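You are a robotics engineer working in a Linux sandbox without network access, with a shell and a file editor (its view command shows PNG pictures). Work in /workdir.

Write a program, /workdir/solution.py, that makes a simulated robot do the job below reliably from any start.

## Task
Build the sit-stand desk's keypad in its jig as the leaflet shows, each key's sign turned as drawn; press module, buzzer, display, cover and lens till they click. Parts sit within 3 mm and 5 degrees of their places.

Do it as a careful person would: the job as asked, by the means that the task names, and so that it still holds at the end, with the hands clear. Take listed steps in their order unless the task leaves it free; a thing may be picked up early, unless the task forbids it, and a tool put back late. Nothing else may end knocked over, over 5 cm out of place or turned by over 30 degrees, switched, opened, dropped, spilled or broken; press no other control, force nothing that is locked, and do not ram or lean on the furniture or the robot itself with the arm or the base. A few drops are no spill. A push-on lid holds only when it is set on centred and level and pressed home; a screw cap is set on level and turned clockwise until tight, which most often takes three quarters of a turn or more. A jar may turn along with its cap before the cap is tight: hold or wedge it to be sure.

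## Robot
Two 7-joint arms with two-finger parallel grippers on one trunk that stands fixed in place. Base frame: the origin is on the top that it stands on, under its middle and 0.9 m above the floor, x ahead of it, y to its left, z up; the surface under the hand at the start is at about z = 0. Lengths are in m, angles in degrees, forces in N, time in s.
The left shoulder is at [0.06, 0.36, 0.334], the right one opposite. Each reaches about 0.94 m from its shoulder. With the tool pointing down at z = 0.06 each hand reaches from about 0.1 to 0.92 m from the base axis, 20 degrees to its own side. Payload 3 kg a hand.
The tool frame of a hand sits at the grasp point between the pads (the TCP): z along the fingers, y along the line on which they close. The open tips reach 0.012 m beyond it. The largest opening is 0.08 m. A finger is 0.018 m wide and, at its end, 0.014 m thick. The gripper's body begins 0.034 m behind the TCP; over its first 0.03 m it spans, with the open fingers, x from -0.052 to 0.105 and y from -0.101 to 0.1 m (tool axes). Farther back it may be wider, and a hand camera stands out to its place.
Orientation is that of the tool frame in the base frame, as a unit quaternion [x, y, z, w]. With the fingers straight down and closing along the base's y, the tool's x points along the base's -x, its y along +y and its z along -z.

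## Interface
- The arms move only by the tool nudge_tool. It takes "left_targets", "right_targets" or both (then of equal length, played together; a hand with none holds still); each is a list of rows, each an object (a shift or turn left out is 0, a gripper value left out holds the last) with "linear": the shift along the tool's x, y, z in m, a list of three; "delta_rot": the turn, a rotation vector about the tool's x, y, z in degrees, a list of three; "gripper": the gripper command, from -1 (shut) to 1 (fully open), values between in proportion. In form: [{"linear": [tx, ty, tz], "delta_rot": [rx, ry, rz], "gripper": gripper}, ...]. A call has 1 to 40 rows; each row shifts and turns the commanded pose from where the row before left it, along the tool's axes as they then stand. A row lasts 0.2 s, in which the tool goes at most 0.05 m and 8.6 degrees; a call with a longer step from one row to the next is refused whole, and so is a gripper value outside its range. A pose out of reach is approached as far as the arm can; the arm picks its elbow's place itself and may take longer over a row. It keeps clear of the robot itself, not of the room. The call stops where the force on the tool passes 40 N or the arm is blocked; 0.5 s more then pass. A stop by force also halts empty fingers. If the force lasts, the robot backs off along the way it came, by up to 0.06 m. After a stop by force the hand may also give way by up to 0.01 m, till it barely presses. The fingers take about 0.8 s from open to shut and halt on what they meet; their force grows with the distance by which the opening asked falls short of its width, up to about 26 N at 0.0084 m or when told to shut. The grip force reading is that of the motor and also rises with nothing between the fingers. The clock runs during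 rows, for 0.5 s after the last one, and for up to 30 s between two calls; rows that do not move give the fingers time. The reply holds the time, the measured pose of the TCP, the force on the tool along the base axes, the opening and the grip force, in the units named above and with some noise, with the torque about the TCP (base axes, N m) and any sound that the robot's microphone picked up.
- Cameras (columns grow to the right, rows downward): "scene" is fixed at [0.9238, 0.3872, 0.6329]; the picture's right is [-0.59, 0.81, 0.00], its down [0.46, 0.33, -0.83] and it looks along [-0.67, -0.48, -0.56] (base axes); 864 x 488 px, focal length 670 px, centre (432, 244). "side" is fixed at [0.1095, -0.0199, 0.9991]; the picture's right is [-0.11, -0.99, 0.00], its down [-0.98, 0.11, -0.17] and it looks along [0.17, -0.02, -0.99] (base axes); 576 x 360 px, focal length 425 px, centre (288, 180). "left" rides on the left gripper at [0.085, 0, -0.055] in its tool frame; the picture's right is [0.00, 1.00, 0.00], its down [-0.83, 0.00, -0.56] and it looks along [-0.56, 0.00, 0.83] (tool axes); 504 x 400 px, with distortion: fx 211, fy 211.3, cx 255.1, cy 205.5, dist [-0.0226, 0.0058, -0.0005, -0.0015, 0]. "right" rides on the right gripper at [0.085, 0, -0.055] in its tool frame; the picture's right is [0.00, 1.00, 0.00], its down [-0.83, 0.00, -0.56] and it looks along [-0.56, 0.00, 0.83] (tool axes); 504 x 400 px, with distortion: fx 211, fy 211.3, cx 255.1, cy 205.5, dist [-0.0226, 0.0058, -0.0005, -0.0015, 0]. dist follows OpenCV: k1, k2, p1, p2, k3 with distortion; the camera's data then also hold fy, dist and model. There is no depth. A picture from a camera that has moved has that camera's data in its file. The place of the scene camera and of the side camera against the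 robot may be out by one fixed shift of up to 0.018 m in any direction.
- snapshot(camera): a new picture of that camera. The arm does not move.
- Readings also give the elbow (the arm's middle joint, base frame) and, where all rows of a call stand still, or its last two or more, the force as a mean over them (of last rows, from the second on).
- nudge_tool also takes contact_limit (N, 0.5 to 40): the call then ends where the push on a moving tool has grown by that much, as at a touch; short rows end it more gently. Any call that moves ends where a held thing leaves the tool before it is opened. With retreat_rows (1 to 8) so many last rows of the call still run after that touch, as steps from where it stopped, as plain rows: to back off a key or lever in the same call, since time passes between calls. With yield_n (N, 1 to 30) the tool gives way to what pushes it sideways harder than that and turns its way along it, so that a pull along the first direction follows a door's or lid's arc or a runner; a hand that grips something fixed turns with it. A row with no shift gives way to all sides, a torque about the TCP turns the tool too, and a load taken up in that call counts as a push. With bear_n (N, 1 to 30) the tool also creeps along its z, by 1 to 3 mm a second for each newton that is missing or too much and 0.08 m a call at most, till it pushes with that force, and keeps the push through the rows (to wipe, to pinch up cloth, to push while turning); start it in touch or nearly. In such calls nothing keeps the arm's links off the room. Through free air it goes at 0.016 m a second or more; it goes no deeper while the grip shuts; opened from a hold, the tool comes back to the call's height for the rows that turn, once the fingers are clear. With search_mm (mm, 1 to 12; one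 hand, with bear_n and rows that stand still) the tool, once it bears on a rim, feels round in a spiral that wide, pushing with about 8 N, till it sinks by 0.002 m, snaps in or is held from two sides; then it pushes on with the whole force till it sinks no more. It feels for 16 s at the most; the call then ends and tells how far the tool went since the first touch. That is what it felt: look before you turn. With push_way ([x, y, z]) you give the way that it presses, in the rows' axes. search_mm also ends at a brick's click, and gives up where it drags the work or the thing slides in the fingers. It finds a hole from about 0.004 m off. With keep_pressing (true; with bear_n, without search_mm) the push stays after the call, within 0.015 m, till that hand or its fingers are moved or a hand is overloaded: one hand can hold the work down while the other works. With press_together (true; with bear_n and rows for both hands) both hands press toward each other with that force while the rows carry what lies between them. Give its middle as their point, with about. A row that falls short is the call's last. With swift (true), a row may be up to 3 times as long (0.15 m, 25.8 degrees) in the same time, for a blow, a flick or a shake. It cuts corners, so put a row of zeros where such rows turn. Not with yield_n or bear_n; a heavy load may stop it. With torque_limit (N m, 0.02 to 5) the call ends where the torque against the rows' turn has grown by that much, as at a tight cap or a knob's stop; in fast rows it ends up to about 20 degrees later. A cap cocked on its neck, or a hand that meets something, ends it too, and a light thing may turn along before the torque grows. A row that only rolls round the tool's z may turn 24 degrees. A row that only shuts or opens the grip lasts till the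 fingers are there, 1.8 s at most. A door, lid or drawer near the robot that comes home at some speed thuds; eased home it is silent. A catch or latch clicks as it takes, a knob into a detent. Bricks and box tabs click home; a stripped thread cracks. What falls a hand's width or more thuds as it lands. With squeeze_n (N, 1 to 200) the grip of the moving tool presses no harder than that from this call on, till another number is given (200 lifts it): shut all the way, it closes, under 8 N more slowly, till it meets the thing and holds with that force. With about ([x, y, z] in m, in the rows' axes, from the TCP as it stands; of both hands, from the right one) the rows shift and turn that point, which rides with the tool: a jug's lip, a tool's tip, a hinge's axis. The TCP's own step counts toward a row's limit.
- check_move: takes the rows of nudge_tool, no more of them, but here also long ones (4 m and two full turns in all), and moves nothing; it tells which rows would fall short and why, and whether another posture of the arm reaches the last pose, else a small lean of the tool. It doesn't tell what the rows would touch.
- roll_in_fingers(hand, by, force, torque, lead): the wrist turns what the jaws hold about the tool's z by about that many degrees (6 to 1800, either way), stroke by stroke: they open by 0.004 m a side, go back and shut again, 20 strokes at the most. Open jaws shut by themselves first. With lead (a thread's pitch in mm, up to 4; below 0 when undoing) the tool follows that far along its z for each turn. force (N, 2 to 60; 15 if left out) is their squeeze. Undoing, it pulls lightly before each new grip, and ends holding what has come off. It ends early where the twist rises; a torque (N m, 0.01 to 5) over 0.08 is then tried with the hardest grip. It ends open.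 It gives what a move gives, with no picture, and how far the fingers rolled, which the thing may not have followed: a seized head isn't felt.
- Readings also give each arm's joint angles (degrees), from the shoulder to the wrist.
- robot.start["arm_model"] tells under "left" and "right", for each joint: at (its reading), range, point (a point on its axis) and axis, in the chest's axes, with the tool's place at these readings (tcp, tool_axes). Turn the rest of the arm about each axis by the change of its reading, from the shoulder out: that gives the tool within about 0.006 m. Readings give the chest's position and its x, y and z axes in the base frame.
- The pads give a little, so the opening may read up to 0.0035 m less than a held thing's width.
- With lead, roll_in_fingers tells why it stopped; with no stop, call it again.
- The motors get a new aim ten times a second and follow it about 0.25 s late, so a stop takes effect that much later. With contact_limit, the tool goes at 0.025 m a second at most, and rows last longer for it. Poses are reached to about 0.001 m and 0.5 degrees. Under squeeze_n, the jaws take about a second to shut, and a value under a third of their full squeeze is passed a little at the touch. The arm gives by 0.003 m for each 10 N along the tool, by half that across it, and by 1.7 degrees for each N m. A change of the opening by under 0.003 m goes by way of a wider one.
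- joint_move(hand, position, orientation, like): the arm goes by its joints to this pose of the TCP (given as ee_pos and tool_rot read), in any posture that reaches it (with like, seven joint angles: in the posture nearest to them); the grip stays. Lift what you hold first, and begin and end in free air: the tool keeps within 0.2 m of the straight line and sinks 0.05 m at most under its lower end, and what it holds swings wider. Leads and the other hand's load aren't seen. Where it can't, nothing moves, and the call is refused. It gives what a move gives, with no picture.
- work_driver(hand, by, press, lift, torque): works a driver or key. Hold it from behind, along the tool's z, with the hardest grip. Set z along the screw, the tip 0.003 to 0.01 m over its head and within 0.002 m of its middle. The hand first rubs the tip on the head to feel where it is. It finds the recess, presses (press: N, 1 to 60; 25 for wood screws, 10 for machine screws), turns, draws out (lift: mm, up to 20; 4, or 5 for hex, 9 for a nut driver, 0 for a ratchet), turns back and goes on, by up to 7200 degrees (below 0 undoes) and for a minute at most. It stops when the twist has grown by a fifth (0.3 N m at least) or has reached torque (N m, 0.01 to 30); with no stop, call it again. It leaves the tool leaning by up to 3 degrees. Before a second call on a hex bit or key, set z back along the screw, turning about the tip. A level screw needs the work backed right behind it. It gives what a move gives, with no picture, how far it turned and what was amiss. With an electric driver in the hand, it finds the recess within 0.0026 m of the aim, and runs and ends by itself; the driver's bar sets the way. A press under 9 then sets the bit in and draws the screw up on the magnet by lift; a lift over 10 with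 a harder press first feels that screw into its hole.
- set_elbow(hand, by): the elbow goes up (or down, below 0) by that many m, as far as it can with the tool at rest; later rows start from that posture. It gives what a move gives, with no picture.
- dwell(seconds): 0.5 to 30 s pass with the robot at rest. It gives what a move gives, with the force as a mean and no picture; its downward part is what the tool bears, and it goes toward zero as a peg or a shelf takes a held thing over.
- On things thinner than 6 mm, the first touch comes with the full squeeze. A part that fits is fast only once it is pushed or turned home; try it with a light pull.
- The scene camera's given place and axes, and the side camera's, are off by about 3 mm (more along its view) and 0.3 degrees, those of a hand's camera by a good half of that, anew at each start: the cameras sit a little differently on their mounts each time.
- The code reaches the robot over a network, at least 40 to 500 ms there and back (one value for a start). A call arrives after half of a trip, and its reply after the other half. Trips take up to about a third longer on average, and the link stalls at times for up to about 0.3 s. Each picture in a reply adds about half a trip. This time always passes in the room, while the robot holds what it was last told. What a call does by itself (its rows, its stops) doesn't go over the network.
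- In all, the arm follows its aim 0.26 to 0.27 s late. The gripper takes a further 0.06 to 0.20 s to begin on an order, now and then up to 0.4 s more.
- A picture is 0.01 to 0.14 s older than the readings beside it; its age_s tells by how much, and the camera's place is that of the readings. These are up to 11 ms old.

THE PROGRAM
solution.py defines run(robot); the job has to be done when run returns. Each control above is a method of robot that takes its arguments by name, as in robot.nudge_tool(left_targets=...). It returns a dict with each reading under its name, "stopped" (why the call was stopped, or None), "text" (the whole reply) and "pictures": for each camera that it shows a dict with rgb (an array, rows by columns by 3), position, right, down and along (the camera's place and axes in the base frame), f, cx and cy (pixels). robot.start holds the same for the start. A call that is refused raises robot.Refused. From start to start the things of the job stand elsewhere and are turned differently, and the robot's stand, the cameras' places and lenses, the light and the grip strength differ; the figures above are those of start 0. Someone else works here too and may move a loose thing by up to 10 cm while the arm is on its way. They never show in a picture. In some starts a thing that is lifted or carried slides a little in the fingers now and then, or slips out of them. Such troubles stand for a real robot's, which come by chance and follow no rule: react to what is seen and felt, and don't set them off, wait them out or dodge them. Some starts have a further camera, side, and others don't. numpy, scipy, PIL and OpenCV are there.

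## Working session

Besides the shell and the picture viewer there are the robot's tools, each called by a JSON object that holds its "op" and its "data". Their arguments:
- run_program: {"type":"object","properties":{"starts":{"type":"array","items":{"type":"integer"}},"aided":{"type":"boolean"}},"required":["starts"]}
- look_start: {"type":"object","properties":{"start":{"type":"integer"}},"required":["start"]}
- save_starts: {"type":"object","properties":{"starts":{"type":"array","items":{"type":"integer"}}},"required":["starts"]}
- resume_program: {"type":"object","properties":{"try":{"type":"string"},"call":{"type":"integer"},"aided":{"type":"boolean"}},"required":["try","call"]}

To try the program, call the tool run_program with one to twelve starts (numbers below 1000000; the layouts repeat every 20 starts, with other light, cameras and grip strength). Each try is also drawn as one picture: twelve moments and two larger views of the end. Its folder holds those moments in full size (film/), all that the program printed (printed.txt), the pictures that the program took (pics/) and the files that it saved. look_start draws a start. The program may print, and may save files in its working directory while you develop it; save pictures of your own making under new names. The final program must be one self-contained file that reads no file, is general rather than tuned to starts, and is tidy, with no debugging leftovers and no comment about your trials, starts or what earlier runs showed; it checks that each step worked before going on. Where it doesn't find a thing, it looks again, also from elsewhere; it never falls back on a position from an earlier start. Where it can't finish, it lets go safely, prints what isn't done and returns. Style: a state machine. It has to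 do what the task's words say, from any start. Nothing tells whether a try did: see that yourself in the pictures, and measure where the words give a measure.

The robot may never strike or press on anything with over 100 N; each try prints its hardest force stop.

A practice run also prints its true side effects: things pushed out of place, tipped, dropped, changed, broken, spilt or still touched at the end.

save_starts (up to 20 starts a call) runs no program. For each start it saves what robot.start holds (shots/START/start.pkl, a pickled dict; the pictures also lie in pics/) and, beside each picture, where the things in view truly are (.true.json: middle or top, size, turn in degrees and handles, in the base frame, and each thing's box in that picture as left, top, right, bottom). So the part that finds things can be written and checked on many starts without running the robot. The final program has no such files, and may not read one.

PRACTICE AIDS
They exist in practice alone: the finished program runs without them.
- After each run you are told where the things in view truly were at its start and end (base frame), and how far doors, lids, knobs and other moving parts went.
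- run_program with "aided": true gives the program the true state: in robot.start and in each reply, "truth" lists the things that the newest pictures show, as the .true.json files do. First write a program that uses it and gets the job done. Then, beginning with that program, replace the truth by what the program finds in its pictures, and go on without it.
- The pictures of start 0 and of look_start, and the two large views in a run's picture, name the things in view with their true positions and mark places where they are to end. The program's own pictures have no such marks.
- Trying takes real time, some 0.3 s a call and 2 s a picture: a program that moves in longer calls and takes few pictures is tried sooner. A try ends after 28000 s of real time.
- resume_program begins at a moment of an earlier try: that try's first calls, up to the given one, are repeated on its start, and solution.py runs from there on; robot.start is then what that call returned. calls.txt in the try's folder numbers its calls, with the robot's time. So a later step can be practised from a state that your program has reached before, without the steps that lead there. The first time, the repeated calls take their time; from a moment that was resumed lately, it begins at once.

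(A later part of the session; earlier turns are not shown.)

```bash
cd /workdir; cat src/h_job.py
```

```text
# ---------------------------------------------------------------- the job

# Where each hand's camera looks straight down from, for the left arm; the right one is its mirror image.
SURVEY_SPOTS = [(0.36, 0.38), (0.26, 0.28), (0.23, 0.19), (0.23, 0.08), (0.23, -0.03),
                (0.41, -0.03), (0.41, 0.08), (0.41, 0.19), (0.41, 0.30)]
SCAN_SHIFTS = (-0.025, 0.025, 0.05, 0.0)        # of these spots, each time that they are gone over again
OVERHEAD = 34       # the pitch at which the camera looks straight down
SAME_POSE, LIKE_POSE = (2 * MM, 3), (4 * MM, 20)        # in distance and degrees
COVERS = {FRAME: (DOME,), COVER: (ARROW, SIT, STAND)}


class State(Enum):
    CLEAR_VIEW = auto()
    FIND_LEAFLET = auto()
    SURVEY = auto()
    NEXT_STEP = auto()
    REVIEW = auto()
    SEARCH = auto()
    CHOOSE_GRASP = auto()
    RECONSIDER = auto()
    INSPECT = auto()
    PICK = auto()
    CARRY = auto()
    INSERT = auto()
    LAY_DOWN = auto()
    CHECK = auto()
    PRESS = auto()
    RECOVER = auto()
    LEAVE = auto()
    END = auto()


# How often a state may come up within one step before the job gives up.
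LIMITS = {State.SURVEY: 3, State.SEARCH: 24, State.RECONSIDER: 4, State.INSPECT: 30, State.INSERT: 12,
          State.LAY_DOWN: 12, State.CHECK: 16, State.RECOVER: 12}


class Job:
    """The state machine. Each state is a method of the same name that returns the next state."""

    def __init__(self, robot):
        self.sounds = []                    # of catches, since the step began
        self.arms = [Arm(robot, side, self.sounds) for side in ('right', 'left')]
        self.bench = Bench()
        self.planner = Planner(self.bench, self.arms)
        self.step = self.plan = None
        self.held = self.grip = None        # the thing in the hand, and its pose in the tool frame
        self.inspected = None               # the thing that was last measured from close by
        self.placed = None                  # the thing that lies at the step's place and is yet to be checked
        self.astray = None                  # where a thing was last, if it has just gone missing
        self.barred = []                    # arms and tool poses that went wrong or are out of reach
        self.unmovable = []                 # things for which there was no other spot
        self.sag = 0.0                      # how far the held thing seems to have slid toward the fingertips
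        self.scans = self.looks = self.misses = self.presses = 0
        self.visits = Counter()

    def run(self):
        state = State.CLEAR_VIEW
        while state is not State.END:
            self.visits[state] += 1
            if self.visits[state] > LIMITS.get(state, np.inf):
                state = State.LEAVE
            try:
                state = getattr(self, state.name.lower())()
            except Trouble as trouble:
                print(f'{self.step.kind.name if self.step else "Preparing"}: {trouble}')
                state = State.RECOVER

    @property
    def latched(self):
        """Whether the step's part has clicked home, and has not popped out of its catch since."""
        return bool(self.sounds) and self.sounds[-1] != 'pop'

    # -------- moving and looking

    def use(self, arm):
        """Puts the other arm out of the way."""
        if arm is not self.arm:
            self.park()
            self.arm = arm
            arm.stand_back(0)

    def park(self):
        if not self.arm.resting:
            self.loosen()
            self.travel(self.arm.rest)

    def go(self, *goals, **options):
        if not self.arm.move(*goals, **options):
            raise Trouble(self.arm.stopped or 'the hand did not arrive')

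    def reach(self, goal):
        """Takes the hand to a goal by the first free route that the arm can follow. Tells whether it got there."""
        arm = self.arm
        for failed in range(3):
            routes = self.planner.routes(arm, goal, arm.width, self.held, self.grip)
            route = next((route for route in itertools.islice(routes, failed, 6) if arm.can_reach(*route)), None)
            if route is None:
                break
            if arm.move(*route):
                return True
            if arm.stopped:
                raise Trouble(arm.stopped)
        return False

    def travel(self, goal):
        if not self.reach(goal):
            self.unwind()
            if not self.reach(goal):
                raise Trouble('no free way for the hand')

    def unwind(self):
        """Works the hand up and out into the open as far as the arm lets it, and there takes up an easy posture."""
        arm, points = self.arm, hand_points(self.arm.width, self.held, self.grip)
        middle = tool_pose((0.38, 0.15 * arm.sign, 0.3), 0)
        onward = [lambda pose: shifted(pose, 0.05 * Z), arm.roomy, inward,
                  lambda pose: make_pose(middle[:3, 3], pose[:3, :3])]
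        for further in onward * 2:
            goal = further(arm.aim)
            if (gap_between(arm.aim, middle)[0] > 0.05 and gap_between(arm.aim, goal)[0] > 5 * MM
                    and self.planner.is_free_way(arm, arm.aim, [goal, goal], points, MM)):
                arm.move(goal)
        if arm.pose[2, 3] > 0.15:
            arm.move_by_joints(middle)

    def loosen(self):
        if self.arm.wound_up:
            self.unwind()

    def can_work_at(self, tool):
        arm, above = self.arm, backed_off(tool, HOVER)
        idle = next(other for other in self.arms if other is not arm)
        if idle.resting and np.linalg.norm((apply(tool, -WRIST_BACK * Z) - idle.shoulder)[:2]) < 0.2:
            idle.stand_back(110)
        return any(arm.can_reach(by_way(arm.aim), by_way(above), above, tool) for by_way in (arm.roomy, inward))

    def is_barred(self, plan):
        return (plan.seat is None and plan.thing in self.unmovable
                or any(arm is plan.arm and np.less(gap_between(pose, tool), near).all()
                       for arm, pose, near in self.barred for tool in plan.tools))

    def is_in_reach(self, plan):
        self.use(plan.arm)
        for tool in [plan.grasp] if self.inspected is plan.thing else plan.tools:
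            if not self.can_work_at(tool):
                self.barred.append((plan.arm, tool, SAME_POSE))
                return False
        return True

    def look_from(self, poses):
        """A picture from the first of the poses that the hand can take; the list is empty if there is none."""
        for pose in poses:
            if (self.arm.strain(pose, self.arm.width) < 3
                    and self.planner.fits(pose, self.arm.width, self.bench.obstacles(), margin=5 * MM)
                    and self.can_work_at(pose) and self.reach(pose)):
                return [self.arm.look()]
        return []

    def look_at(self, point, pitch):
        yaw = self.arm.wrist(self.arm.aim)[0]
        return self.look_from(looking_at(point, yaw + more, pitch, 0.14) for more in (0, 90, -90))

    def second_look(self, point, tool):
        """A picture of a point from another side than the camera has with the tool at a pose."""
        yaw, lean, _ = self.arm.wrist(tool)
        pitch = lean @ turn(Z, yaw) @ Y
        pitches = [other for other in (25, 10, 0, 40, -10) if abs(other - pitch) > 18]
        poses = [looking_at(point, yaw + more, other, distance)
                 for more in (0, 30, -30) for other in pitches for distance in (0.14, 0.17)]
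        return self.look_from(poses + [backed_off(tool, 2.5 * HOVER)])

    def scan(self, shift=0.0):
        """Pictures of the whole work place, taken by both hands."""
        views = []
        for arm in sorted(self.arms, key=lambda arm: arm.resting):
            self.use(arm)
            if arm.width < 0.07:
                arm.set_width(FULL_OPENING)
            own = []
            for x, y in SURVEY_SPOTS:
                own += self.look_from(looking_at((x + more, (y + shift) * arm.sign, 0), -90 * arm.sign, OVERHEAD, 0.21)
                                      for more in (0, 0.03, 0.06, -0.03))
            if own:
                arm.mount.balance(own)
            views += own
        if not views:
            raise Trouble('the hands cannot look over the work place')
        return views

    def look_around(self, point):
        if self.arm.width < 0.05:
            self.arm.set_width(FULL_OPENING)
        yaws = self.arm.wrist(self.arm.aim)[0], -90 * self.arm.sign
        return [view for shift in (0.05 * Y, -0.05 * Y)
                for view in self.look_from(looking_at(point + shift + more * X, yaw, OVERHEAD, 0.17)
                                           for more in (0, -0.05, 0.05) for yaw in yaws)]

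    def calibrate(self):
        """Measures the jig and how the working hand's camera sits, from several sides."""
        arm, bench, views = self.arm, self.bench, []
        for yaw, pitch, distance in ((90, 30, 0.16), (90, 0, 0.13), (180, 0, 0.13), (0, -10, 0.15), (0, 30, 0.16)):
            views += self.look_from([looking_at(bench.jig[:3, 3], -yaw * arm.sign, pitch, distance)])
        fit = fit_shape(JIG.shape, bench.jig, views, (5, 5, 0.1, 0.1, 0.1, 2), (8, 6, 4, 3, 2, 1.5), mount=arm.mount)
        if len(views) < 2 or fit.score < 0.65 - 0.05 * self.visits[State.SURVEY]:
            raise Trouble('the jig cannot be measured')
        return fit.pose

    # -------- states: getting to know the work place

    def clear_view(self):
        for arm in self.arms:
            self.arm = arm
            arm.stand_back(0)
            x, y, z = arm.pose[:3, 3]
            self.go(tool_pose((x, y, max(z, 0.35)), 0), tool_pose((min(x, 0.38), y, 0.35), 0), arm.rest)
            if arm.opening < 0.075:
                arm.set_width(FULL_OPENING)
        return State.FIND_LEAFLET

    def find_leaflet(self):
        for arm, pitch in itertools.product(self.arms, (-10, -20)):
            self.use(arm)
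            views = [view for y in (0.12, -0.08)
                     for view in self.look_from([tool_pose((0.34, y * arm.sign, 0.22), 0, pitch)])]
            self.bench.leaflet = len(views) == 2 and locate_leaflet(*views) or None
            if self.bench.leaflet:
                return State.SURVEY
        print('The leaflet is not to be seen.')
        return State.LEAVE

    def survey(self):
        bench = self.bench
        views = self.scan(0.03 * (self.visits[State.SURVEY] - 1))
        bench.mat = locate_mat(views)
        bench.jig = bench.mat and bench.find_jig(views)
        if bench.jig is None:
            return State.SURVEY
        jigs = []
        for arm in sorted(self.arms, key=lambda arm: arm.resting):
            self.use(arm)
            jigs.append(self.calibrate())
        bench.jig = flat_pose([*np.mean(jigs, axis=0)[:2, 3], JIG_TOP], np.mean([yaw_of(jig) for jig in jigs]))
        for view in views:
            view.remount()
        bench.mat = locate_mat(views)
        bench.search(views, bench.missing())
        return State.NEXT_STEP

    def next_step(self):
        self.step = next((step for step in STEPS if step not in self.bench.built), None)
        self.visits.clear()
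        self.sounds.clear()
        self.barred, self.unmovable, self.scans, self.presses = [], [], 0, 0
        if self.step is None:
            return State.LEAVE
        self.loosen()
        return State.REVIEW if self.step.kind in COVERS else State.CHOOSE_GRASP

    def review(self):
        """Looks over the parts that only lie in their places, before the next one covers them."""
        bench, arm = self.bench, self.arm
        steps = [step for step in bench.built if step.kind in COVERS[self.step.kind]]
        middle = np.mean([bench.place_of(step)[:3, 3] for step in steps], axis=0)
        if arm.width < 0.05:
            arm.set_width(0.06)
        views = self.look_at(middle, OVERHEAD) + self.look_at(middle, 5)
        for step in steps if views else ():
            thing = bench.measure_placed(step, views)
            if thing.score < 0.3 or np.greater(bench.offset(step, thing), (2.5 * MM, 2.5 * MM, 8)).any():
                print(f'{step.kind.name}: it is no longer in its place')
                del bench.built[step]
                bench.loose += [thing] * (thing.score > FOUND)
        return State.CHOOSE_GRASP if all(step in bench.built for step in steps) else State.NEXT_STEP

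    def search(self):
        """Looks for the missing parts: around where one went astray, or else everywhere."""
        bench, point = self.bench, self.astray
        self.astray = self.inspected = None
        if point is None and self.scans == len(SCAN_SHIFTS):
            print(f'The {self.step.kind.name} is not to be found.')
            return State.LEAVE
        self.loosen()
        if point is None:
            self.scans += 1
            views = self.scan(SCAN_SHIFTS[self.scans - 1])
        else:
            views = self.look_around(point)
        if views:
            bench.drop_vanished(views)
            if point is None and self.scans % 2 == 0:
                bench.mistaken.clear()
            for on_things in (False, True):
                bench.search(views, bench.missing(), on_things)
        return State.CHOOSE_GRASP

    # -------- states: taking a part

    def choose_grasp(self):
        bench, step = self.bench, self.step
        things = [thing for thing in bench.loose if thing.kind is step.kind]
        if not things or self.astray is not None:
            return State.SEARCH
        for thing in things:
            if self.presses == 0 and bench.is_on_place(step, thing) and self.look_at(thing.centre, 10):
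                self.placed = thing
                return State.CHECK
        for plans in self.planner.plans(step, things):
            for plan in itertools.islice(itertools.filterfalse(self.is_barred, plans), 20):
                if self.is_in_reach(plan):
                    self.plan = plan
                    distance, angle = gap_between(self.arm.pose, backed_off(plan.grasp, HOVER))
                    ready = self.inspected is plan.thing and distance < 0.012 and angle < 12
                    return State.PICK if ready else State.INSPECT
        self.astray = things[0].centre
        return State.RECONSIDER

    def reconsider(self):
        """With no way to take a part, starts afresh: from an easy posture, and with a new look at it."""
        print(f'{self.step.kind.name}: there is no way to take it')
        self.unwind()
        self.bench.loose = [thing for thing in self.bench.loose if thing.kind is not self.step.kind]
        self.barred, self.scans = [], 0
        return State.SEARCH

    def inspect(self):
        plan, arm, bench = self.plan, self.arm, self.bench
        thing, hover = plan.thing, backed_off(plan.grasp, HOVER)
        self.inspected = None
        if abs(arm.width - plan.opening) > 4 * MM:
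            arm.set_width(plan.opening)
        views = self.second_look(thing.centre, plan.grasp)
        if not self.reach(hover):
            self.barred.append((arm, plan.grasp, SAME_POSE))
            return State.CHOOSE_GRASP
        views.append(arm.look())
        known, before = [thing, *bench.loose], thing.pose
        bench.measure(thing, views)
        bench.drop_vanished(views[-1:])
        self.astray = next((other.centre for other in known if other not in bench.loose), None)
        if thing in bench.loose:
            self.inspected, self.scans, self.looks = thing, 0, self.looks + 1
            confirmed = self.astray is None and np.less(gap_between(before, thing.pose), (MM, 4)).all()
            if self.looks > 2 and confirmed and self.is_in_reach(plan):
                return State.PICK
        return State.CHOOSE_GRASP

    def pick(self):
        plan, arm = self.plan, self.arm
        thing, self.inspected, self.looks = plan.thing, None, 0
        if abs(arm.width - plan.opening) > 3 * MM:
            arm.set_width(plan.opening)
        self.go(backed_off(plan.grasp, HOVER))
        self.barred.append((arm, plan.grasp, LIKE_POSE))
        if not arm.feel(plan.grasp[:3, 2] * (HOVER - 8 * MM), limit=4, step=4 * MM):
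            raise Trouble('the fingers met something on the way down')
        arm.settle(backed_off(plan.grasp, 8 * MM), gains=(0.7, 0.4))
        if arm.feel(plan.grasp[:3, 2] * 8 * MM, limit=4):
            for _ in range(4):
                if gap_between(arm.pose, plan.grasp)[0] > 0.9 * MM:
                    arm.settle(plan.grasp, gains=(0.5,))
        if gap_between(arm.pose, plan.grasp)[0] > 2.5 * MM:
            raise Trouble('the fingers did not get all the way down')
        bite = apply(thing.pose, thing.kind.shape.skin)[:, 2].max() - apply(plan.grasp, TIP * Z)[2]
        if bite < 2 * MM and thing.kind is BOARD:
            arm.feel((bite - 2.6 * MM) * Z, limit=2, step=MM)
        arm.grip()
        grip = inverse(arm.pose) @ thing.pose if plan.bar else grip_of(thing, arm.pose)
        width = plan.bar or width_in(thing.kind, grip)
        if not -4 * MM < arm.opening - width < (2 if plan.seat is not None else 6) * MM:
            arm.set_width(plan.opening)
            raise Trouble('the fingers did not close on it')
        self.held, self.grip, arm.width = thing, grip, max(width, arm.opening)
        self.bench.loose.remove(thing)
        self.misses = self.presses = 0
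        lifts = [12 * MM * way / way[2] for way in (Z, Z - plan.grasp[:3, 2], -plan.grasp[:3, 2])]
        lift = min(lifts, key=lambda lift: sum(arm.crowding(shifted(arm.aim, share * lift), width) for share in (0.5, 1)))
        if not arm.feel(lift, limit=8, step=4 * MM):
            raise Trouble(arm.stopped or 'it does not come up')
        self.barred.pop()
        return State.LAY_DOWN if plan.seat is None else State.CARRY

    def reach_free_spot(self):
        layings = self.planner.layings(self.arm, self.held, self.grip, self.arm.width)
        return any(self.can_work_at(tool) and self.reach(shifted(tool, 12 * MM * Z))
                   for tool in itertools.islice(layings, 12))

    def lay_down(self):
        arm, held, bench = self.arm, self.held, self.bench
        if not self.reach_free_spot():
            self.unwind()
            if not self.reach_free_spot():
                print(f'{held.kind.name}: there is no free spot for it, so it goes back')
                self.unmovable.append(held)
                self.travel(shifted(held.pose @ inverse(self.grip), 12 * MM * Z))
        lowest = apply(arm.pose, hand_points(arm.width, held, self.grip))[:, 2].min()
        if arm.feel(-7 * MM * Z):
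            arm.feel(-Z * (lowest - 4 * MM), step=MM)
        self.release(10 * MM)
        if tilt_of(held.pose) > 8:
            bench.loose.remove(held)
            self.astray = held.centre
        if self.visits[State.LAY_DOWN] % 4 == 0:
            self.unwind()
        self.barred = [(arm, pose, near) for arm, pose, near in self.barred if near is LIKE_POSE]
        return State.CHOOSE_GRASP

    def release(self, spare):
        """Lets the held thing go, which makes it a loose thing again, and backs off as far as the arm can."""
        arm = self.arm
        self.held.pose = arm.pose @ self.grip
        self.bench.loose.append(self.held)
        self.held = None
        arm.set_width(arm.width + spare)
        arm.move(backed_off(arm.aim, HOVER), step=0.02)

    # -------- states: putting a part in

    def tool_goal(self):
        return self.bench.place_of(self.step) @ inverse(self.step.pose) @ self.plan.seat @ inverse(self.grip)

    def carry(self):
        arm, step = self.arm, self.step
        hover = shifted(self.tool_goal(), Z * (step.entry + 18) * MM)
        if gap_between(arm.pose, hover)[0] < 0.03:
            self.go(hover)
        else:
            self.travel(hover)
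        view = arm.look()
        fit = self.measure_held(view)
        expected, centre = view.tool @ self.grip, step.kind.shape.centre
        distance, angle = gap_between(expected, fit.pose)
        if step.kind.small:
            rays = unit(np.array([apply(expected, centre), apply(fit.pose, centre)]) - view.eye)
            distance = np.linalg.norm(rays[1] - rays[0]) * np.linalg.norm(expected[:3, 3] - view.eye)
        if abs(arm.opening - arm.width) > 4 * MM or fit.score < 0.25:
            raise Trouble('it is not in the fingers as it was')
        if distance > 1.7 * MM or angle > (10 if step.kind.small else 1):
            print(f'{step.kind.name}: it has slid in the fingers')
            self.grip = inverse(view.tool) @ fit.pose
            self.misses += 1
            can_go_on = (not step.kind.small and self.misses < 4 and angle < 15
                         and self.planner.has_room(step, self.tool_goal(), arm.width))
            return State.CARRY if can_go_on else State.LAY_DOWN
        self.sag = max(0.0, (apply(fit.pose, centre) - apply(expected, centre)) @ view.tool[:3, 2])
        self.bench.line_up(step.guide, [view], step.kind.shape.blocks_at(view.tool @ self.grip, 1 * MM))
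        return State.INSERT

    def measure_held(self, view):
        """The held part as it sits in the fingers, between which it can only slide and pivot."""
        shape, axes, expected = self.held.kind.shape, view.tool[:3, :3], view.tool @ self.grip
        starts = [slide(shape, shape.turned(expected, turn(self.grip[1, :3], pitch)), [view], 6 * MM,
                        axes=(0.3 * axes[:, 0], axes[:, 2])).pose for pitch in (0, -3, 3, -7, 7, -14, 14)]
        plain, *others = [fit_shape(shape, start, [view], (0.5, 0.2, 1.0, 0.1, 3, 0.1), (3, 2, 1.5), axes=axes)
                          for start in [expected, *starts]]
        return max([plain] + [fit for fit in others if fit.score > plain.score + 0.1], key=lambda fit: fit.score)

    def insert(self):
        arm, step = self.arm, self.step
        goal = self.tool_goal()
        rest = max(min(self.sag, 2 * MM), self.bench.place_of(step)[2, 3] + step.floor * MM - apply(goal, TIP * Z)[2])

        def is_above(height):
            return not self.latched and arm.pose[2, 3] - goal[2, 3] - rest > height

        def lower():
            arm.feel(Z * (goal[2, 3] - 3 * MM - arm.pose[2, 3]))

        above = shifted(goal, Z * (step.entry + 2) * MM)
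        self.go(above, step=0.01)
        arm.settle(above)
        lower()
        for radius in (0.8 * MM, 1.4 * MM):
            if is_above(0.9 * MM):
                arm.wiggle(goal[:3, 3], radius)
                lower()
        if is_above(1.4 * MM) and step.kind is not DOME:
            arm.bear(8, search_mm=3)
        if is_above(1.4 * MM):
            print(f'{step.kind.name}: it does not go in')
            self.go(shifted(arm.aim, Z * (step.entry + 4) * MM), step=0.004)
            self.misses += 1
            if self.misses < 2:
                return State.CARRY
            self.astray = self.bench.place_of(step)[:3, 3]
            return State.LAY_DOWN
        self.placed = self.held
        self.release(6 * MM)
        return State.CHECK

    def check(self):
        arm, step, bench = self.arm, self.step, self.bench
        place = bench.place_of(step)
        thing = bench.measure_placed(step, [arm.look()] + self.second_look(place[:3, 3], arm.aim))
        bench.loose.remove(self.placed)
        on_place = thing.score > 0.4 and bench.is_on_place(step, thing)
        home = on_place and np.less(bench.offset(step, thing), (2 * MM, 1.5 * MM, 4.5)).all()
        elsewhere = thing.score > 0.6 and np.greater(bench.offset(step, thing), (3.5 * MM, 4 * MM, 8)).any()
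        if self.latched and not elsewhere if step.clicks else home:
            bench.record(step, thing.pose if home else bench.place_of(step))
            return State.NEXT_STEP
        if on_place or thing.score > FOUND:
            bench.loose.append(thing)
            self.placed = thing
        else:
            self.astray = place[:3, 3]
        if on_place and self.presses < 3:
            return State.PRESS
        raise Trouble('it is not home')

    def press(self):
        """Pushes a part home with the fingertips, no harder than it takes, since more can spring a catch again."""
        arm, step = self.arm, self.step
        size, place = step.kind.shape.size, self.bench.place_of(step)
        self.presses += 1
        arm.set_width(max(0.0, size[1] - 0.026) if size[1] > 0.03 else 0.0)
        yaw = min((yaw_of(place), yaw_of(place) + 180), key=lambda yaw: arm.effort(tool_pose(place[:3, 3], yaw)))
        for share in (0,) if step.kind.small else (0, -0.42, 0.42):
            top = tool_pose(apply(place, (share * size[0], 0, size[2] + TIP)), yaw)
            self.travel(shifted(top, 10 * MM * Z))
            heard = len(self.sounds)
            arm.feel(-14 * MM * Z)
            for force in (6, 10, 15, 22) if step.clicks else (6,):
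                if len(self.sounds) == heard:
                    arm.bear(force)
            self.go(backed_off(arm.aim, HOVER), step=0.02)
            if self.latched:
                break
        arm.set_width(size[1] + 0.02)
        return State.CHECK

    # -------- states: when it goes wrong, and the end

    def recover(self):
        arm = self.arm
        if self.bench.jig is None or self.step is None:
            arm.move(backed_off(arm.aim, 0.02))
            return State.SURVEY if self.bench.leaflet else State.CLEAR_VIEW
        if self.held:
            arm.send([{}] * 3, arm.aim)
            if arm.opening > arm.width - 4 * MM:
                return State.LAY_DOWN
            self.held, self.astray = None, arm.pose[:3, 3] * [1, 1, 0]
            arm.set_width(arm.width + 6 * MM)
        arm.move(backed_off(arm.aim, max(0.0, CARRY_HEIGHT + TIP - arm.pose[2, 3])), step=0.01)
        self.inspected = None
        return State.CHOOSE_GRASP

    def leave(self):
        arm = self.arm
        if self.held:
            arm.feel(-Z * arm.pose[2, 3])
            arm.set_width(arm.width + 8 * MM)
            self.held = None
            arm.move(backed_off(arm.aim, HOVER), step=0.02)
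        try:
            self.park()
        except Trouble:
            arm.move(shifted(arm.aim, 0.1 * Z))
        left = [step.kind.name for step in STEPS if step not in self.bench.built]
        print('Not done: ' + ', '.join(left) if left else 'The keypad is built.')
        return State.END


def run(robot):
    cv2.setNumThreads(1)
    Job(robot).run()
```

```bash
cd /workdir; cat src/g_plan.py; cat src/e_bench.py
```

```text
# ---------------------------------------------------------------- planning grasps and routes

HOVER = 35 * MM                 # how far from a grasp the hand stops to look
CORRIDOR = (1, 0.6, 0.4, 0.25, 0.12)        # shares of that way, at which it is checked for room
CARRY_HEIGHT = 46 * MM          # of the lowest point of hand and load
LEAST_HEIGHT = 34 * MM          # the same, where the arm has no room to rise
PITCHES = np.arange(-26, 51, 2)
LEANS = (0, -26, -18, -10, 10, 20, 30, 38, 44, 49)
DEPTHS = (6, 8.5, 10, 11.2, 12.2, 13)       # mm from a thing's middle back to the TCP
SLIPS = (0, -15, 15, -30, 30, -45, 45)      # mm by which the pads may sit off a long thing's middle
WIDEST = 0.066
PAD = 9 * MM                    # half the width of a finger


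@dataclass(eq=False)
class Plan:
    arm: Arm
    thing: Thing
    grasp: np.ndarray
    cost: float
    risk: float = 0                     # the share of the cost that comes of a poor hold or a strained arm
    spares: tuple = (14, 7)             # mm by which the fingers may open wider than the thing
    opening: float = 0                  # of the fingers as they come down
    seat: np.ndarray = None             # the thing's pose on the keypad; None if it is only to be laid down better
    seating: np.ndarray = None          # the tool's pose as it puts the thing in
    bar: float = 0                      # the width of a bar by which the thing is taken

    @property
    def tools(self):
        return [self.grasp] if self.seat is None else [self.seating, self.grasp]


def upright_grasp(kind, yaw, slip=0):
    """The tool's pose in the frame of a part that it holds from above, some mm off its middle."""
    return tool_pose((0, 0, kind.tips * MM + TIP), yaw) @ make_pose(slip * MM * X)


def grip_of(thing, tool):
    """The thing's pose in the tool frame once the pads have squared it."""
    grip = inverse(tool) @ thing.pose
    axes = grip[:3, :3].T
    if thing.kind.body.round and abs(axes[2, 1]) < 0.7:
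        axis = Y - axes[2] * axes[2, 1]
    else:
        axis = max([*axes, *-axes], key=lambda axis: axis[1])
    rotation, centre = turn(swing(axis, Y)), apply(grip, thing.kind.shape.centre)
    return make_pose(centre * [1, 0, 1] - rotation @ centre, rotation) @ grip


def width_in(kind, grip):
    """How wide a thing is between the pads."""
    points = apply(grip, kind.shape.skin)
    between = (np.abs(points[:, 0]) < PAD) & (points[:, 2] < TIP)
    return 2 * np.abs(points[between, 1]).max(initial=0)


def bite_in(kind, grip):
    """How far inside their rims both pads touch a thing."""
    x, y, z = apply(grip, kind.sides).T
    inside = np.minimum(PAD - np.abs(x), TIP - z)
    return min(inside[y > y.max() - 0.1 * MM].max(), inside[y < y.min() + 0.1 * MM].max())


def best_pitch(grip):
    """The pitch at which the hand lays a held thing down most nearly upright, and the tilt that remains."""
    ups = np.sin(np.radians(PITCHES)) * grip[0, 2] - np.cos(np.radians(PITCHES)) * grip[2, 2]
    tilts = np.degrees(np.arccos(np.clip(ups, -1, 1)))
    best = (tilts + 0.2 * np.abs(PITCHES)).argmin()
    return PITCHES[best], tilts[best]


def inward(pose):
    """The pose moved to the open middle of the work place."""
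    return make_pose((0.37, np.clip(pose[1, 3], -0.2, 0.2), pose[2, 3]), pose[:3, :3])


def closing_lines(thing):
    """The directions along which the fingers can close on a thing, each with a cost."""
    axes = thing.pose[:3, :3].T
    if not thing.kind.body.round:
        exact = [axis for axis, size in zip(axes, thing.kind.shape.size) if size < WIDEST]
    elif abs(axes[2, 2]) > 0.8:
        exact = [turn(axes[2], angle) @ axes[0] for angle in range(0, 180, 15)]
    else:
        exact = [unit(np.cross(Z, axes[2])), axes[2]]
    lines = []
    for line in exact:
        level = unit(line * [1, 1, 0])
        if abs(line[2]) < 0.55:
            lines += [(line, 0.0)] + [(level, 1.0)] * int(abs(line[2]) > 0.1)
            if not thing.kind.body.round or abs(axes[2, 2]) <= 0.8:
                lines += [(turn(Z, skew) @ level, 4.0) for skew in (-18, 18)]
    return lines


def holds_on(thing):
    """Plain tool poses in which the pads close on a thing, each with a cost."""
    kind = thing.kind
    point = apply(thing.pose, kind.body.pose[:3, 3])
    floor = apply(thing.pose, kind.shape.skin)[:, 2].min() - RISER * (kind in RISERS)
    for (line, cost), sign, pitch in itertools.product(closing_lines(thing), (1, -1), LEANS if kind.small else (0,)):
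        across = sign * line
        along = turn(across, pitch) @ unit(across * across[2] - Z)
        front = np.cross(across, along)
        middle = make_pose(point + 0.8 * PAD * front * front[2], np.c_[front, across, along])
        for slip, depth in itertools.product((0,) if kind.small else SLIPS, DEPTHS):
            grasp = middle @ make_pose(np.array([slip, 0, -depth]) * MM)
            if grasp[2, 3] + TIP * along[2] - PAD * abs(front[2]) > floor - 2 * MM:
                yield grasp, cost + abs(pitch) / 60 + depth / 50 + abs(slip) / 30


def rate_hold(kind, grip):
    """The cost of the tilt with which a held thing comes down, and the risk of too small a bite."""
    laying, tilt = best_pitch(grip)
    bite = bite_in(kind, grip) / MM
    return max(0, tilt - 15) / 5 + abs(laying) / 60, max(0, 3.5 + kind.body.round - bite) + 8 * max(0, 1.7 - bite)


class Planner:
    """Finds grasps, places and routes that touch nothing."""

    def __init__(self, bench, arms):
        self.bench, self.arms = bench, arms

    def fits(self, tool, opening, obstacles, held=None, grip=None, margin=0.4 * MM):
        return is_clear(apply(tool, hand_points(opening, held, grip)), obstacles, margin)

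    def opening_for(self, plan, obstacles):
        """How far to open the fingers for a plan's grasp; None if there is no room for it."""
        thing, grasp = plan.thing, plan.grasp
        width = plan.bar or width_in(thing.kind, inverse(grasp) @ thing.pose)
        own = [] if plan.bar else thing.blocks()
        for opening in width + np.array(plan.spares) * MM:
            if (opening <= FULL_OPENING and self.fits(grasp, opening, obstacles + own)
                    and all(self.fits(backed_off(grasp, share * HOVER), opening, obstacles) for share in CORRIDOR)):
                closed = plan.bar or width_in(thing.kind, grip_of(thing, grasp))
                if all(self.fits(grasp, less, obstacles) for less in np.linspace(closed, width, 3)):
                    return opening
        return None

    def detour(self, arm, grasp):
        """The cost of getting to a grasp from where the arm is."""
        distance, angle = gap_between(arm.pose, backed_off(grasp, HOVER))
        if distance < 0.012 and angle < 12:
            return -1.5 + angle / 20
        return 0.5 * distance + angle / 500 + 0.4 * arm.resting

    def has_room(self, step, tool, width):
        """Whether the hand can let a part go at its place."""
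        lifted = shifted(tool, Z * MM * max(0, step.floor + 1 - step.kind.tips))
        return 0 < width < WIDEST and self.fits(lifted, width + 6 * MM, self.bench.obstacles())

    def seatings(self, step):
        """The tool poses in which the hand has room to put a part in, by their yaw and slip on the part."""
        kind, place = step.kind, self.bench.place_of(step)
        if any(thing.overlaps(Thing(kind, place)) for thing in self.bench.loose):
            return {}
        grasps = {(yaw, slip): upright_grasp(kind, yaw, slip)
                  for yaw in range(0, 360, 90 if kind.period else 30) for slip in ((0, -3, 3) if kind.small else SLIPS)}
        return {key: place @ grasp for key, grasp in grasps.items()
                if self.has_room(step, place @ grasp, width_in(kind, inverse(grasp)))}

    def plans(self, step, things):
        """Series of plans that bring a step on, from the plainest to the riskiest."""
        seatings = self.seatings(step)
        direct = self.direct_plans(step, things, seatings)
        yield self.with_room(direct)
        if not seatings:
            place = Thing(step.kind, self.bench.place_of(step))
            things = [thing for thing in self.bench.loose if thing.distance_to(place) < 0.03]
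        plain, tight = cache(self.shifting_plans), cache(self.tight_plans)

        def within(risk, make_plans, things, *more):
            return [plan for thing in things for plan in make_plans(thing, *more) if plan.risk < risk]

        for risk in (4, 12):
            if step.kind.small or not seatings or risk > 4:
                yield self.with_room(within(risk, plain, things))
                yield self.with_room(within(risk, tight, things))
            others = self.in_the_way(direct + within(risk, plain, things) + within(risk, tight, things, True))
            yield self.with_room(within(risk, plain, others))
            yield self.with_room(within(risk, tight, others))

    def with_room(self, plans):
        """Those of the plans for whose grasp there is room, the best first."""
        obstacles = cache(self.bench.obstacles)
        for plan in sorted(plans, key=lambda plan: plan.cost):
            plan.opening = self.opening_for(plan, obstacles(plan.thing))
            if plan.opening:
                yield plan

    def in_the_way(self, plans):
        """The fewest and smallest loose things that have to go before there is room for one of the plans."""
        fixed = self.bench.fixtures()
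        hopeful = (plan for plan in sorted(plans, key=lambda plan: plan.cost) if self.opening_for(plan, fixed))
        crowds = [[other for other in self.bench.loose
                   if other is not plan.thing and not self.opening_for(plan, other.blocks(MM))]
                  for plan in itertools.islice(hopeful, 30)]
        return min(filter(None, crowds), key=lambda crowd: sum(other.kind.shape.size[0] for other in crowd), default=[])

    def direct_plans(self, step, things, seatings):
        """Plans in which the hand takes a part and puts it straight in.

        Where room is short, the hand grips a little higher or off the middle, or sets down aside of a long part.
        """
        kind, plans = step.kind, []
        offsets = [np.array([0, aside, -lift]) for aside in ((0,) if kind.small else (0, -7, 7, -11, 11))
                   for lift in (0, 0.8, 1.6)]
        for arm in self.arms:
            efforts = {key: arm.effort(tool) + 0.5 * (key[0] % 180 != 0) for key, tool in seatings.items()}
            easiest = sorted((key for key in efforts if efforts[key] < 10), key=efforts.get)
            for thing, yaw, slip in itertools.product([thing for thing in things if tilt_of(thing.pose) < 35],
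                                                      range(0, 360, 90 if kind.period else 15),
                                                      {slip for _, slip in easiest}):
                grasp = thing.pose @ upright_grasp(kind, yaw, slip)
                strain = arm.strain(grasp, kind.shape.size[1] + 10 * MM)
                cost = strain + self.detour(arm, grasp) + abs(slip) / (2.5 if kind.small else 15)
                keys = [key for key in easiest if key[1] == slip and (key[0] - yaw) % (kind.period or 1) == 0]
                plans += [Plan(arm, thing, grasp @ make_pose(offset * MM), cost + efforts[key] + np.abs(offset) @ [0, 0.2, 1],
                               seat=step.pose @ flat_pose(NEITHER, key[0] - yaw), seating=seatings[key])
                          for key in keys[:4] if strain < 4 for offset in offsets]
        return plans

    def bar_plans(self, thing):
        """Plans in which the fingers reach into two key holes, to shift a long part by the bar between them."""
        if thing.kind not in BARS or tilt_of(thing.pose) > 15:
            return []
        at, width = BARS[thing.kind]
        grasps = [thing.pose @ make_pose(at * X) @ upright_grasp(thing.kind, yaw) for yaw in (90, 270)]
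        return [Plan(arm, thing, grasp, arm.effort(grasp) + self.detour(arm, grasp), arm.effort(grasp),
                     spares=(11,), bar=width) for arm in self.arms for grasp in grasps]

    def shifting_plans(self, thing):
        """Plans in which the hand takes a thing any way it can, to lay it down free and more upright."""
        plans = self.bar_plans(thing)
        for grasp, cost in holds_on(thing):
            tilt, risk = rate_hold(thing.kind, grip_of(thing, grasp))
            for arm in self.arms:
                strain = arm.strain(grasp, thing.kind.shape.size[1] + 14 * MM)
                plans.append(Plan(arm, thing, grasp, cost + tilt + risk + strain + self.detour(arm, grasp), risk + strain))
        return plans

    def tight_plans(self, thing, alone=False):
        """Shifting plans for a small thing in a tight spot, or for that spot without the other loose things.

        From each side, the grasp with the most room is sought. The pads may hold the thing by their rim, and the
        hand may be set aside of it, so that one finger sweeps it to the middle as the fingers close.
        """
        kind, centre = thing.kind, thing.centre
        obstacles = [block for block in (self.bench.fixtures() if alone else self.bench.obstacles(but=thing))
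                     if block.distance(centre[None])[0] < 0.18]

        def plans_at(values):
            yaw, pitch, slip, aside, depth, spare = values
            aside -= np.clip(aside, -15, 15)        # so that the search also finds the plain, centred grasp
            grasp = tool_pose(centre, yaw, pitch) @ make_pose(np.array([slip, aside, -depth]) * MM)
            grip, loose = grip_of(thing, grasp), inverse(grasp) @ thing.pose
            opening, closed = width_in(kind, loose) + spare * MM, width_in(kind, grip)
            points = np.r_[hand_points(opening), finger_skin(round(closed / MM))]
            room = min(clearance(apply(grasp, points), obstacles, 1.5 * MM), FULL_OPENING + 1.5 * MM - opening) / MM
            cost, risk = rate_hold(kind, grip)
            risk += (abs(aside) / 30 + (aside != 0) * (0.5 + risk) + max(0, 8 - spare) / 3
                     + 1.5 - room + 20 * max(0, 0.6 - room) + (gap_between(grip, loose)[1] / 15) ** 2
                     + max(self.arms[0].crowding(grasp, width) for width in (opening, closed)))
            efforts = [min(arm.effort(grasp), 30) for arm in self.arms]
            return [Plan(arm, thing, grasp, cost / 3 + risk + effort, risk + effort, (spare,))
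                    for arm, effort in zip(self.arms, efforts)]

        plans = []
        for yaw in range(0, 360, 60) if kind.small else ():
            ranges = [(yaw, yaw + 60), (-32, 58), (-14, 10), (-48, 48), (4, 15), (3, 10)]
            best = differential_evolution(lambda values: min(plan.cost for plan in plans_at(values)), ranges,
                                          maxiter=40, popsize=7, tol=0, seed=0, polish=False)
            plans += plans_at(best.x)
        for plan in plans:
            plan.cost += self.detour(plan.arm, plan.grasp)
        return plans
< truncated lines 280-303 >
... margin=4 * MM):
        obstacles = self.bench.obstacles()
        return all(is_clear(apply(pose, points), obstacles, margin) for pose in arm.path(start, goals, 0.025, 12)[:-1])

    def routes(self, arm, goal, opening, held=None, grip=None):
        """Lists of poses by which the hand gets to a goal, the lowest and shortest first."""
        points = hand_points(opening, held, grip)

        def raised(pose, height):
            return shifted(pose, Z * max(0, height - apply(pose, points)[:, 2].min()))

        for height in CARRY_HEIGHT + np.array([0, 0.03, 0.09]) + 0.02 * (held is not None and not held.kind.small):
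            first, last = raised(arm.aim, height), raised(goal, height)
            ways = [[first, *by_way, last]
                    for by_way in ([], [inward(first)], [inward(last)], [inward(first), inward(last)])]
            if not all(np.array_equal(arm.roomy(pose), pose) for pose in (first, last)):
                ways.insert(0, [raised(arm.aim, LEAST_HEIGHT), arm.roomy(first), arm.roomy(last), raised(goal, LEAST_HEIGHT)])
            for way in ways:
                if self.is_free_way(arm, way[0], way[1:], points):
                    yield [*way, goal]


# ---------------------------------------------------------------- the work place

TABLE = Block.of((-1000, 2000), (-2000, 2000), (-1000, TABLE_TOP / MM))
MAST = [Block.of((-30, 70), (-50, 50), (0, 50), round=True), Block.of((-5, 45), (-25, 25), (0, 900), round=True),
        Block.of((0, 90), (-27, 27), (100, 130))]
SURROUNDINGS = [Block.of((-1000, 2000), (side * 610, side * 2000), (0, 100)) for side in (-1, 1)]
HAND = [Block.of((-24, 24), (-102, 102), (-50, -34)), Block.of((-33, 33), (-102, 102), (-110, -50)),
        Block.of((-52, -28), (-18, 18), (-82, -46)), Block.of((30, 112), (-26, 26), (-100, -46)),
        Block.of((-55, 55), (-55, 55), (-260, -100), round=True)]
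# An arm keeps its fingers and these balls on its hand (x, y, z and radius in mm) out of the posts round each base.
BALLS = np.array([(x, y, z, 14.5) for x in (-7, 7) for y in range(-87, 88, 29) for z in (-45, -90)]
                 + [(x, y, z, radius) for y in (-12, 0, 12)
                    for x, z, radius in ((96, -49, 0), (107.5, -65, 0), (-47.5, -50.5, 7.5))]) * MM
SEARCH_ORDER = [(BOARD, COVER, FRAME), (LENS, DISPLAY, SIT, STAND, DOME), (MODULE, ARROW), (BUZZER,)]
FOUND = 0.47        # the least score at which a thing counts as seen


@cache
def finger_skin(opening_mm):
    return np.concatenate([block.skin(2.5 * MM) for block in finger_blocks(opening_mm * MM)])


@cache
def hand_skin(opening_mm):
    """Points over the fingers and, with a margin, over the rest of the hand."""
    return np.concatenate([finger_skin(opening_mm)] + [block.at(np.eye(4), 1.5 * MM).skin(9 * MM) for block in HAND])


@cache
def hand_balls(opening_mm):
    fingers = np.concatenate([block.skin(6 * MM) for block in finger_blocks(opening_mm * MM)])
    return np.r_[BALLS, np.pad(fingers, ((0, 0), (0, 1)))]


def posts_round(base):
    """The foot and column of an arm, and the wider collar that sits a little off their axis."""
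    collar = base + np.array([5.2, -6.4 * np.sign(base[1])]) * MM
    return [Block(make_pose([*centre, height * MM]), np.array([radius, radius, half]) * MM, round=True)
            for centre, radius, height, half in ((base, 72, 200, 200), (collar, 93.3, 96, 64.5))]


def hand_points(opening, held=None, grip=None):
    points = hand_skin(round(opening / MM))
    return points if held is None else np.r_[points, apply(grip, held.kind.shape.skin)]


def clearance(points, blocks, enough):
    """The least distance between points and blocks, as far as it is less than enough."""
    points = points[np.argsort(points[:, 2])]
    for block in blocks:
        low, high = block.bounds
        near = points[:np.searchsorted(points[:, 2], high[2] + enough)]
        near = near[((near > low - enough) & (near < high + enough)).all(1)]
        if len(near):
            enough = min(enough, block.distance(near).min())
    return enough


def is_clear(points, blocks, margin):
    return clearance(points, blocks, margin) >= margin


class Bench:
    """What is known of the work place."""

    def __init__(self):
        self.mat = self.leaflet = self.jig = None
        self.risers = []
        self.loose = []
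        self.built = {}         # for each step that is done, its part
        self.mistaken = []      # things that a closer look did not bear out

    def assembly(self):
        return [] if self.jig is None else [Thing(JIG, self.jig), *self.built.values()]

    def place_of(self, step):
        """Where a step's part belongs, going by the part that guides it."""
        keypad = self.jig
        for other, thing in self.built.items():
            if thing.kind is step.guide:
                keypad = thing.pose @ inverse(other.pose)
        return flat_pose([*keypad[:2, 3], BOARD_SEAT], yaw_of(keypad)) @ step.pose

    def line_up(self, guide, views, blocks):
        """Measures a guide anew, since the keypad has some play in its jig."""
        for thing in self.built.values():
            if thing.kind is guide:
                others = [block for other in self.built.values() if other is not thing for block in other.blocks(MM)]
                fit = fit_shape(guide.shape, thing.pose, views, (1, 1, 0.05, 0.02, 0.02, 0.3), (3, 2, 1.5), blocks + others)
                if fit.count > 40 and fit.score > 0.55:
                    thing.pose = fit.pose

    def measure_placed(self, step, views):
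        """The part of a step as it lies at its place."""
        kind, shape = step.kind, step.kind.shape
        self.line_up(step.guide, views, shape.blocks_at(self.place_of(step), 2 * MM))
        place = self.place_of(step)
        blocks = [block for other, thing in self.built.items()
                  if other is not step and thing.kind not in (BOARD, COVER) for block in thing.blocks()]

        def fit_from(start):
            return fit_shape(shape, slide(shape, start, views, 2 * MM, blocks).pose, views,
                             (1, 1, 1, 3, 3, 2), (3, 2, 1.5), blocks)

        fit = max((fit_from(shifted(place, rise * MM * Z)) for rise in (0, 2, 4, 6)),
                  key=lambda fit: fit.score - 10 * abs(fit.pose[2, 3] - place[2, 3]))
        turned = [fit_from(shape.turned(fit.pose, rotation)) for rotation in lookalikes(kind)[1:] if rotation[2, 2] > 0]
        fit = max([fit] + [other for other in turned if other.score > fit.score + 0.05], key=lambda fit: fit.score)
        return as_thing(kind, fit, views, blocks, 0.0)

    def record(self, step, pose):
        """Notes a step as done, with its part lying level at its seat."""
        height = self.place_of(step)[2, 3]
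        self.built[step] = Thing(step.kind, flat_pose([*pose[:2, 3], height], yaw_of(pose)))

    def offset(self, step, thing):
        """How far a thing is from a step's place: sideways, upward, and its turn or tilt in degrees."""
        pose = inverse(self.place_of(step)) @ thing.pose
        yaw = wrap(yaw_of(pose), step.kind.period) if step.kind.period else 0
        return np.linalg.norm(pose[:2, 3]), pose[2, 3], max(abs(yaw), tilt_of(pose))

    def is_on_place(self, step, thing):
        """Whether a thing lies over a step's place, if not yet home."""
        return np.less(self.offset(step, thing), (2 * MM, 6 * MM, 20)).all()

    def solids(self, but=None):
        """The blocks of the jig and of all parts."""
        return [block for thing in self.assembly() + self.loose if thing is not but for block in thing.blocks()]

    def fixtures(self):
        """The blocks of all that is not to be moved."""
        standing = [block.at(np.eye(4), 3 * MM) for block in [*MAST, *SURROUNDINGS, self.leaflet] if block]
        built = [block for thing in self.assembly() for block in thing.blocks()]
        return [block for block in [TABLE, self.mat] if block] + self.risers + standing + built

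    def obstacles(self, but=None):
        return self.fixtures() + [block for thing in self.loose if thing is not but for block in thing.blocks(MM)]

    def missing(self):
        kinds = [step.kind for step in STEPS if step not in self.built]
        for thing in self.loose:
            if thing.kind in kinds:
                kinds.remove(thing.kind)
        return kinds

    def beyond_mat(self, place):
        """How far a place lies outside the mat's outline, and the direction away from the mat."""
        distances = self.mat.distance(np.r_[place[:2], -1] + MM * np.array([NEITHER, X, Y]))
        return distances[0], unit(np.r_[distances[1:] - distances[0], 0])

    def supports(self, kind, place, but=None):
        """The levels and slopes on which a thing may rest at a place."""
        radius = np.linalg.norm(kind.shape.size[:2]) / 2 + 6 * MM
        slopes = (12, 24) if kind.small else (4, 9)
        beyond, outward = self.beyond_mat(place)
        found = []
        if beyond < radius:
            found += [(MAT_TOP, NEITHER)] + [(MAT_TOP + RISER, NEITHER)] * (kind in RISERS)
        if beyond > -radius:
            found.append((TABLE_TOP, NEITHER))
        if abs(beyond) < radius:
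            found += [(TABLE_TOP, np.cross(Z, outward) * slope) for slope in slopes]
        tops = {round(block.pose[2, 3] + block.half[2], 3) for block in self.solids(but) + self.risers
                if block.distance(np.r_[place[:2], block.pose[2, 3]][None])[0] < 0.6 * radius}
        found += [(top, NEITHER) for top in tops]
        if tops:
            found += [(level, axis * slopes[0] * 1.5) for level in (found[0][0], *sorted(tops)[:2])
                      for axis in (X, Y, -X, -Y)]
        return found

    def restings(self, kind, eye, point, rotation, but=None):
        """The poses in which a thing may rest whose top is seen from an eye toward a point."""
        poses = []
        for level, slope in self.supports(kind, point, but):
            leaning = turn(slope) @ rotation
            top = 2 * apply(kind.shape.resting(point, leaning, level), kind.shape.centre)[2] - level
            place = eye + (point - eye) * (eye[2] - top) / (eye[2] - point[2])
            poses.append(kind.shape.resting(place, leaning, level))
        return poses

    def lookalike_risers(self, kind):
        """The wooden risers have much the colour and the width of a dome on its side."""
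        return [block.at(np.eye(4), 3 * MM) for block in self.risers if kind is DOME]

    def guesses(self, kind, count, views, top, taken):
        taken = taken + self.lookalike_risers(kind)
        sightings = [sighting for rest in rests_of(kind) for sighting in top.candidates(kind, rest, count, taken)]
        return [recognise(kind, self.restings(kind, eye, point, rotation), best_views(point, views))
                for eye, point, rotation in sightings if best_views(point, views)]

    def find_jig(self, views):
        """The jig's rough pose, from single pictures, since the cameras are not yet matched to each other."""
        fits = [fit_shape(JIG.shape, make_pose(point, rotation), [view], (4, 4, 3, 0.5, 0.5, 2), (6, 4, 3, 2, 1.5))
                for _, point, rotation in TopView(views, JIG_TOP).candidates(JIG, np.eye(3), 3, [self.leaflet])
                for view in best_views(point, views)]
        best = max(fits, key=lambda fit: fit.evidence, default=None)
        if best is None or best.score < 0.55:
            return None
        return flat_pose([*best.pose[:2, 3], JIG_TOP], -90 + wrap(yaw_of(best.pose) + 90, 180))

    def search(self, views, kinds, on_things=False):
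        """Looks for one thing for each entry of kinds, and adds those that it finds."""
        top, kinds = TopView(views, 17 * MM), list(kinds)
        for group in SEARCH_ORDER:
            covered = [thing for thing in self.assembly() + self.loose if not on_things or thing.kind.small]
            taken = [self.leaflet] + [block for thing in covered for block in thing.blocks(-2 * MM * on_things)]
            guesses = [guess for kind in group if kind in kinds
                       for guess in self.guesses(kind, kinds.count(kind) + 1 + 2 * kind.small, views, top, taken)]
            for guess in sorted(guesses, key=lambda guess: -guess.score):
                others = [thing for thing in self.assembly() + self.loose if thing.kind is not FRAME or not on_things]
                refuted = any(thing.kind is guess.kind and np.linalg.norm(thing.centre - guess.centre) < 8 * MM
                              for thing in self.mistaken)
                if guess.score > FOUND and guess.kind in kinds and not refuted and not any(map(guess.overlaps, others)):
                    kinds.remove(guess.kind)
                    self.add(guess)

    def add(self, thing):
        self.loose.append(thing)
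        if thing.kind in RISERS and abs(thing.pose[2, 3] - MAT_TOP - RISER) < 2 * MM and tilt_of(thing.pose) < 2:
            if self.beyond_mat(thing.centre)[0] < 0 and np.linalg.norm(thing.centre - self.jig[:3, 3]) > 0.06:
                self.risers += [block.at(thing.pose) for block in RISERS[thing.kind]]

    def measure(self, thing, views):
        """Measures a loose thing anew from close pictures, or forgets it if they do not show it."""
        kind, centre = thing.kind, thing.centre
        blocks = self.solids(but=thing)
        upright = [turn(Z, yaw_of(thing.pose))] if tilt_of(thing.pose) < 45 else []
        starts = [thing.pose] + [kind.shape.resting(centre, rotation, level) for rotation in upright
                                 for level, slope in self.supports(kind, centre, thing) if not slope.any()]
        best = recognise(kind, starts, views, blocks, 4 * MM, thing.tint)
        if best.score < 0.6 or tilt_of(best.pose) > 5:
            top = TopView(views, centre[2] + kind.shape.size[2] / 2, centre, kind.shape.size[0] / 2 + 0.03)
            for rest in rests_of(kind):
                for eye, point, rotation in top.candidates(kind, rest, 1, blocks + self.lookalike_risers(kind)):
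                    guess = recognise(kind, self.restings(kind, eye, point, rotation, thing), views, blocks, 4 * MM)
                    if guess.score > best.score + 0.03:
                        best = guess
        if best.score > FOUND:
            thing.pose, thing.score, thing.tint = best.pose, best.score, best.tint
        else:
            self.forget(thing)

    def forget(self, thing):
        self.loose.remove(thing)
        self.mistaken.append(thing)

    def drop_vanished(self, views):
        """Forgets the loose things that the pictures should show and do not."""
        for thing in list(self.loose):
            near = [view for view in best_views(thing.centre, views) if np.linalg.norm(view.eye - thing.centre) < 0.2]
            if near:
                fit = fit_shape(thing.kind.shape, thing.pose, near, (2, 2, 1, 2, 2, 3), blocks=self.solids(but=thing))
                if fit.count > 30 and fit.score < 0.25:
                    self.forget(thing)
```

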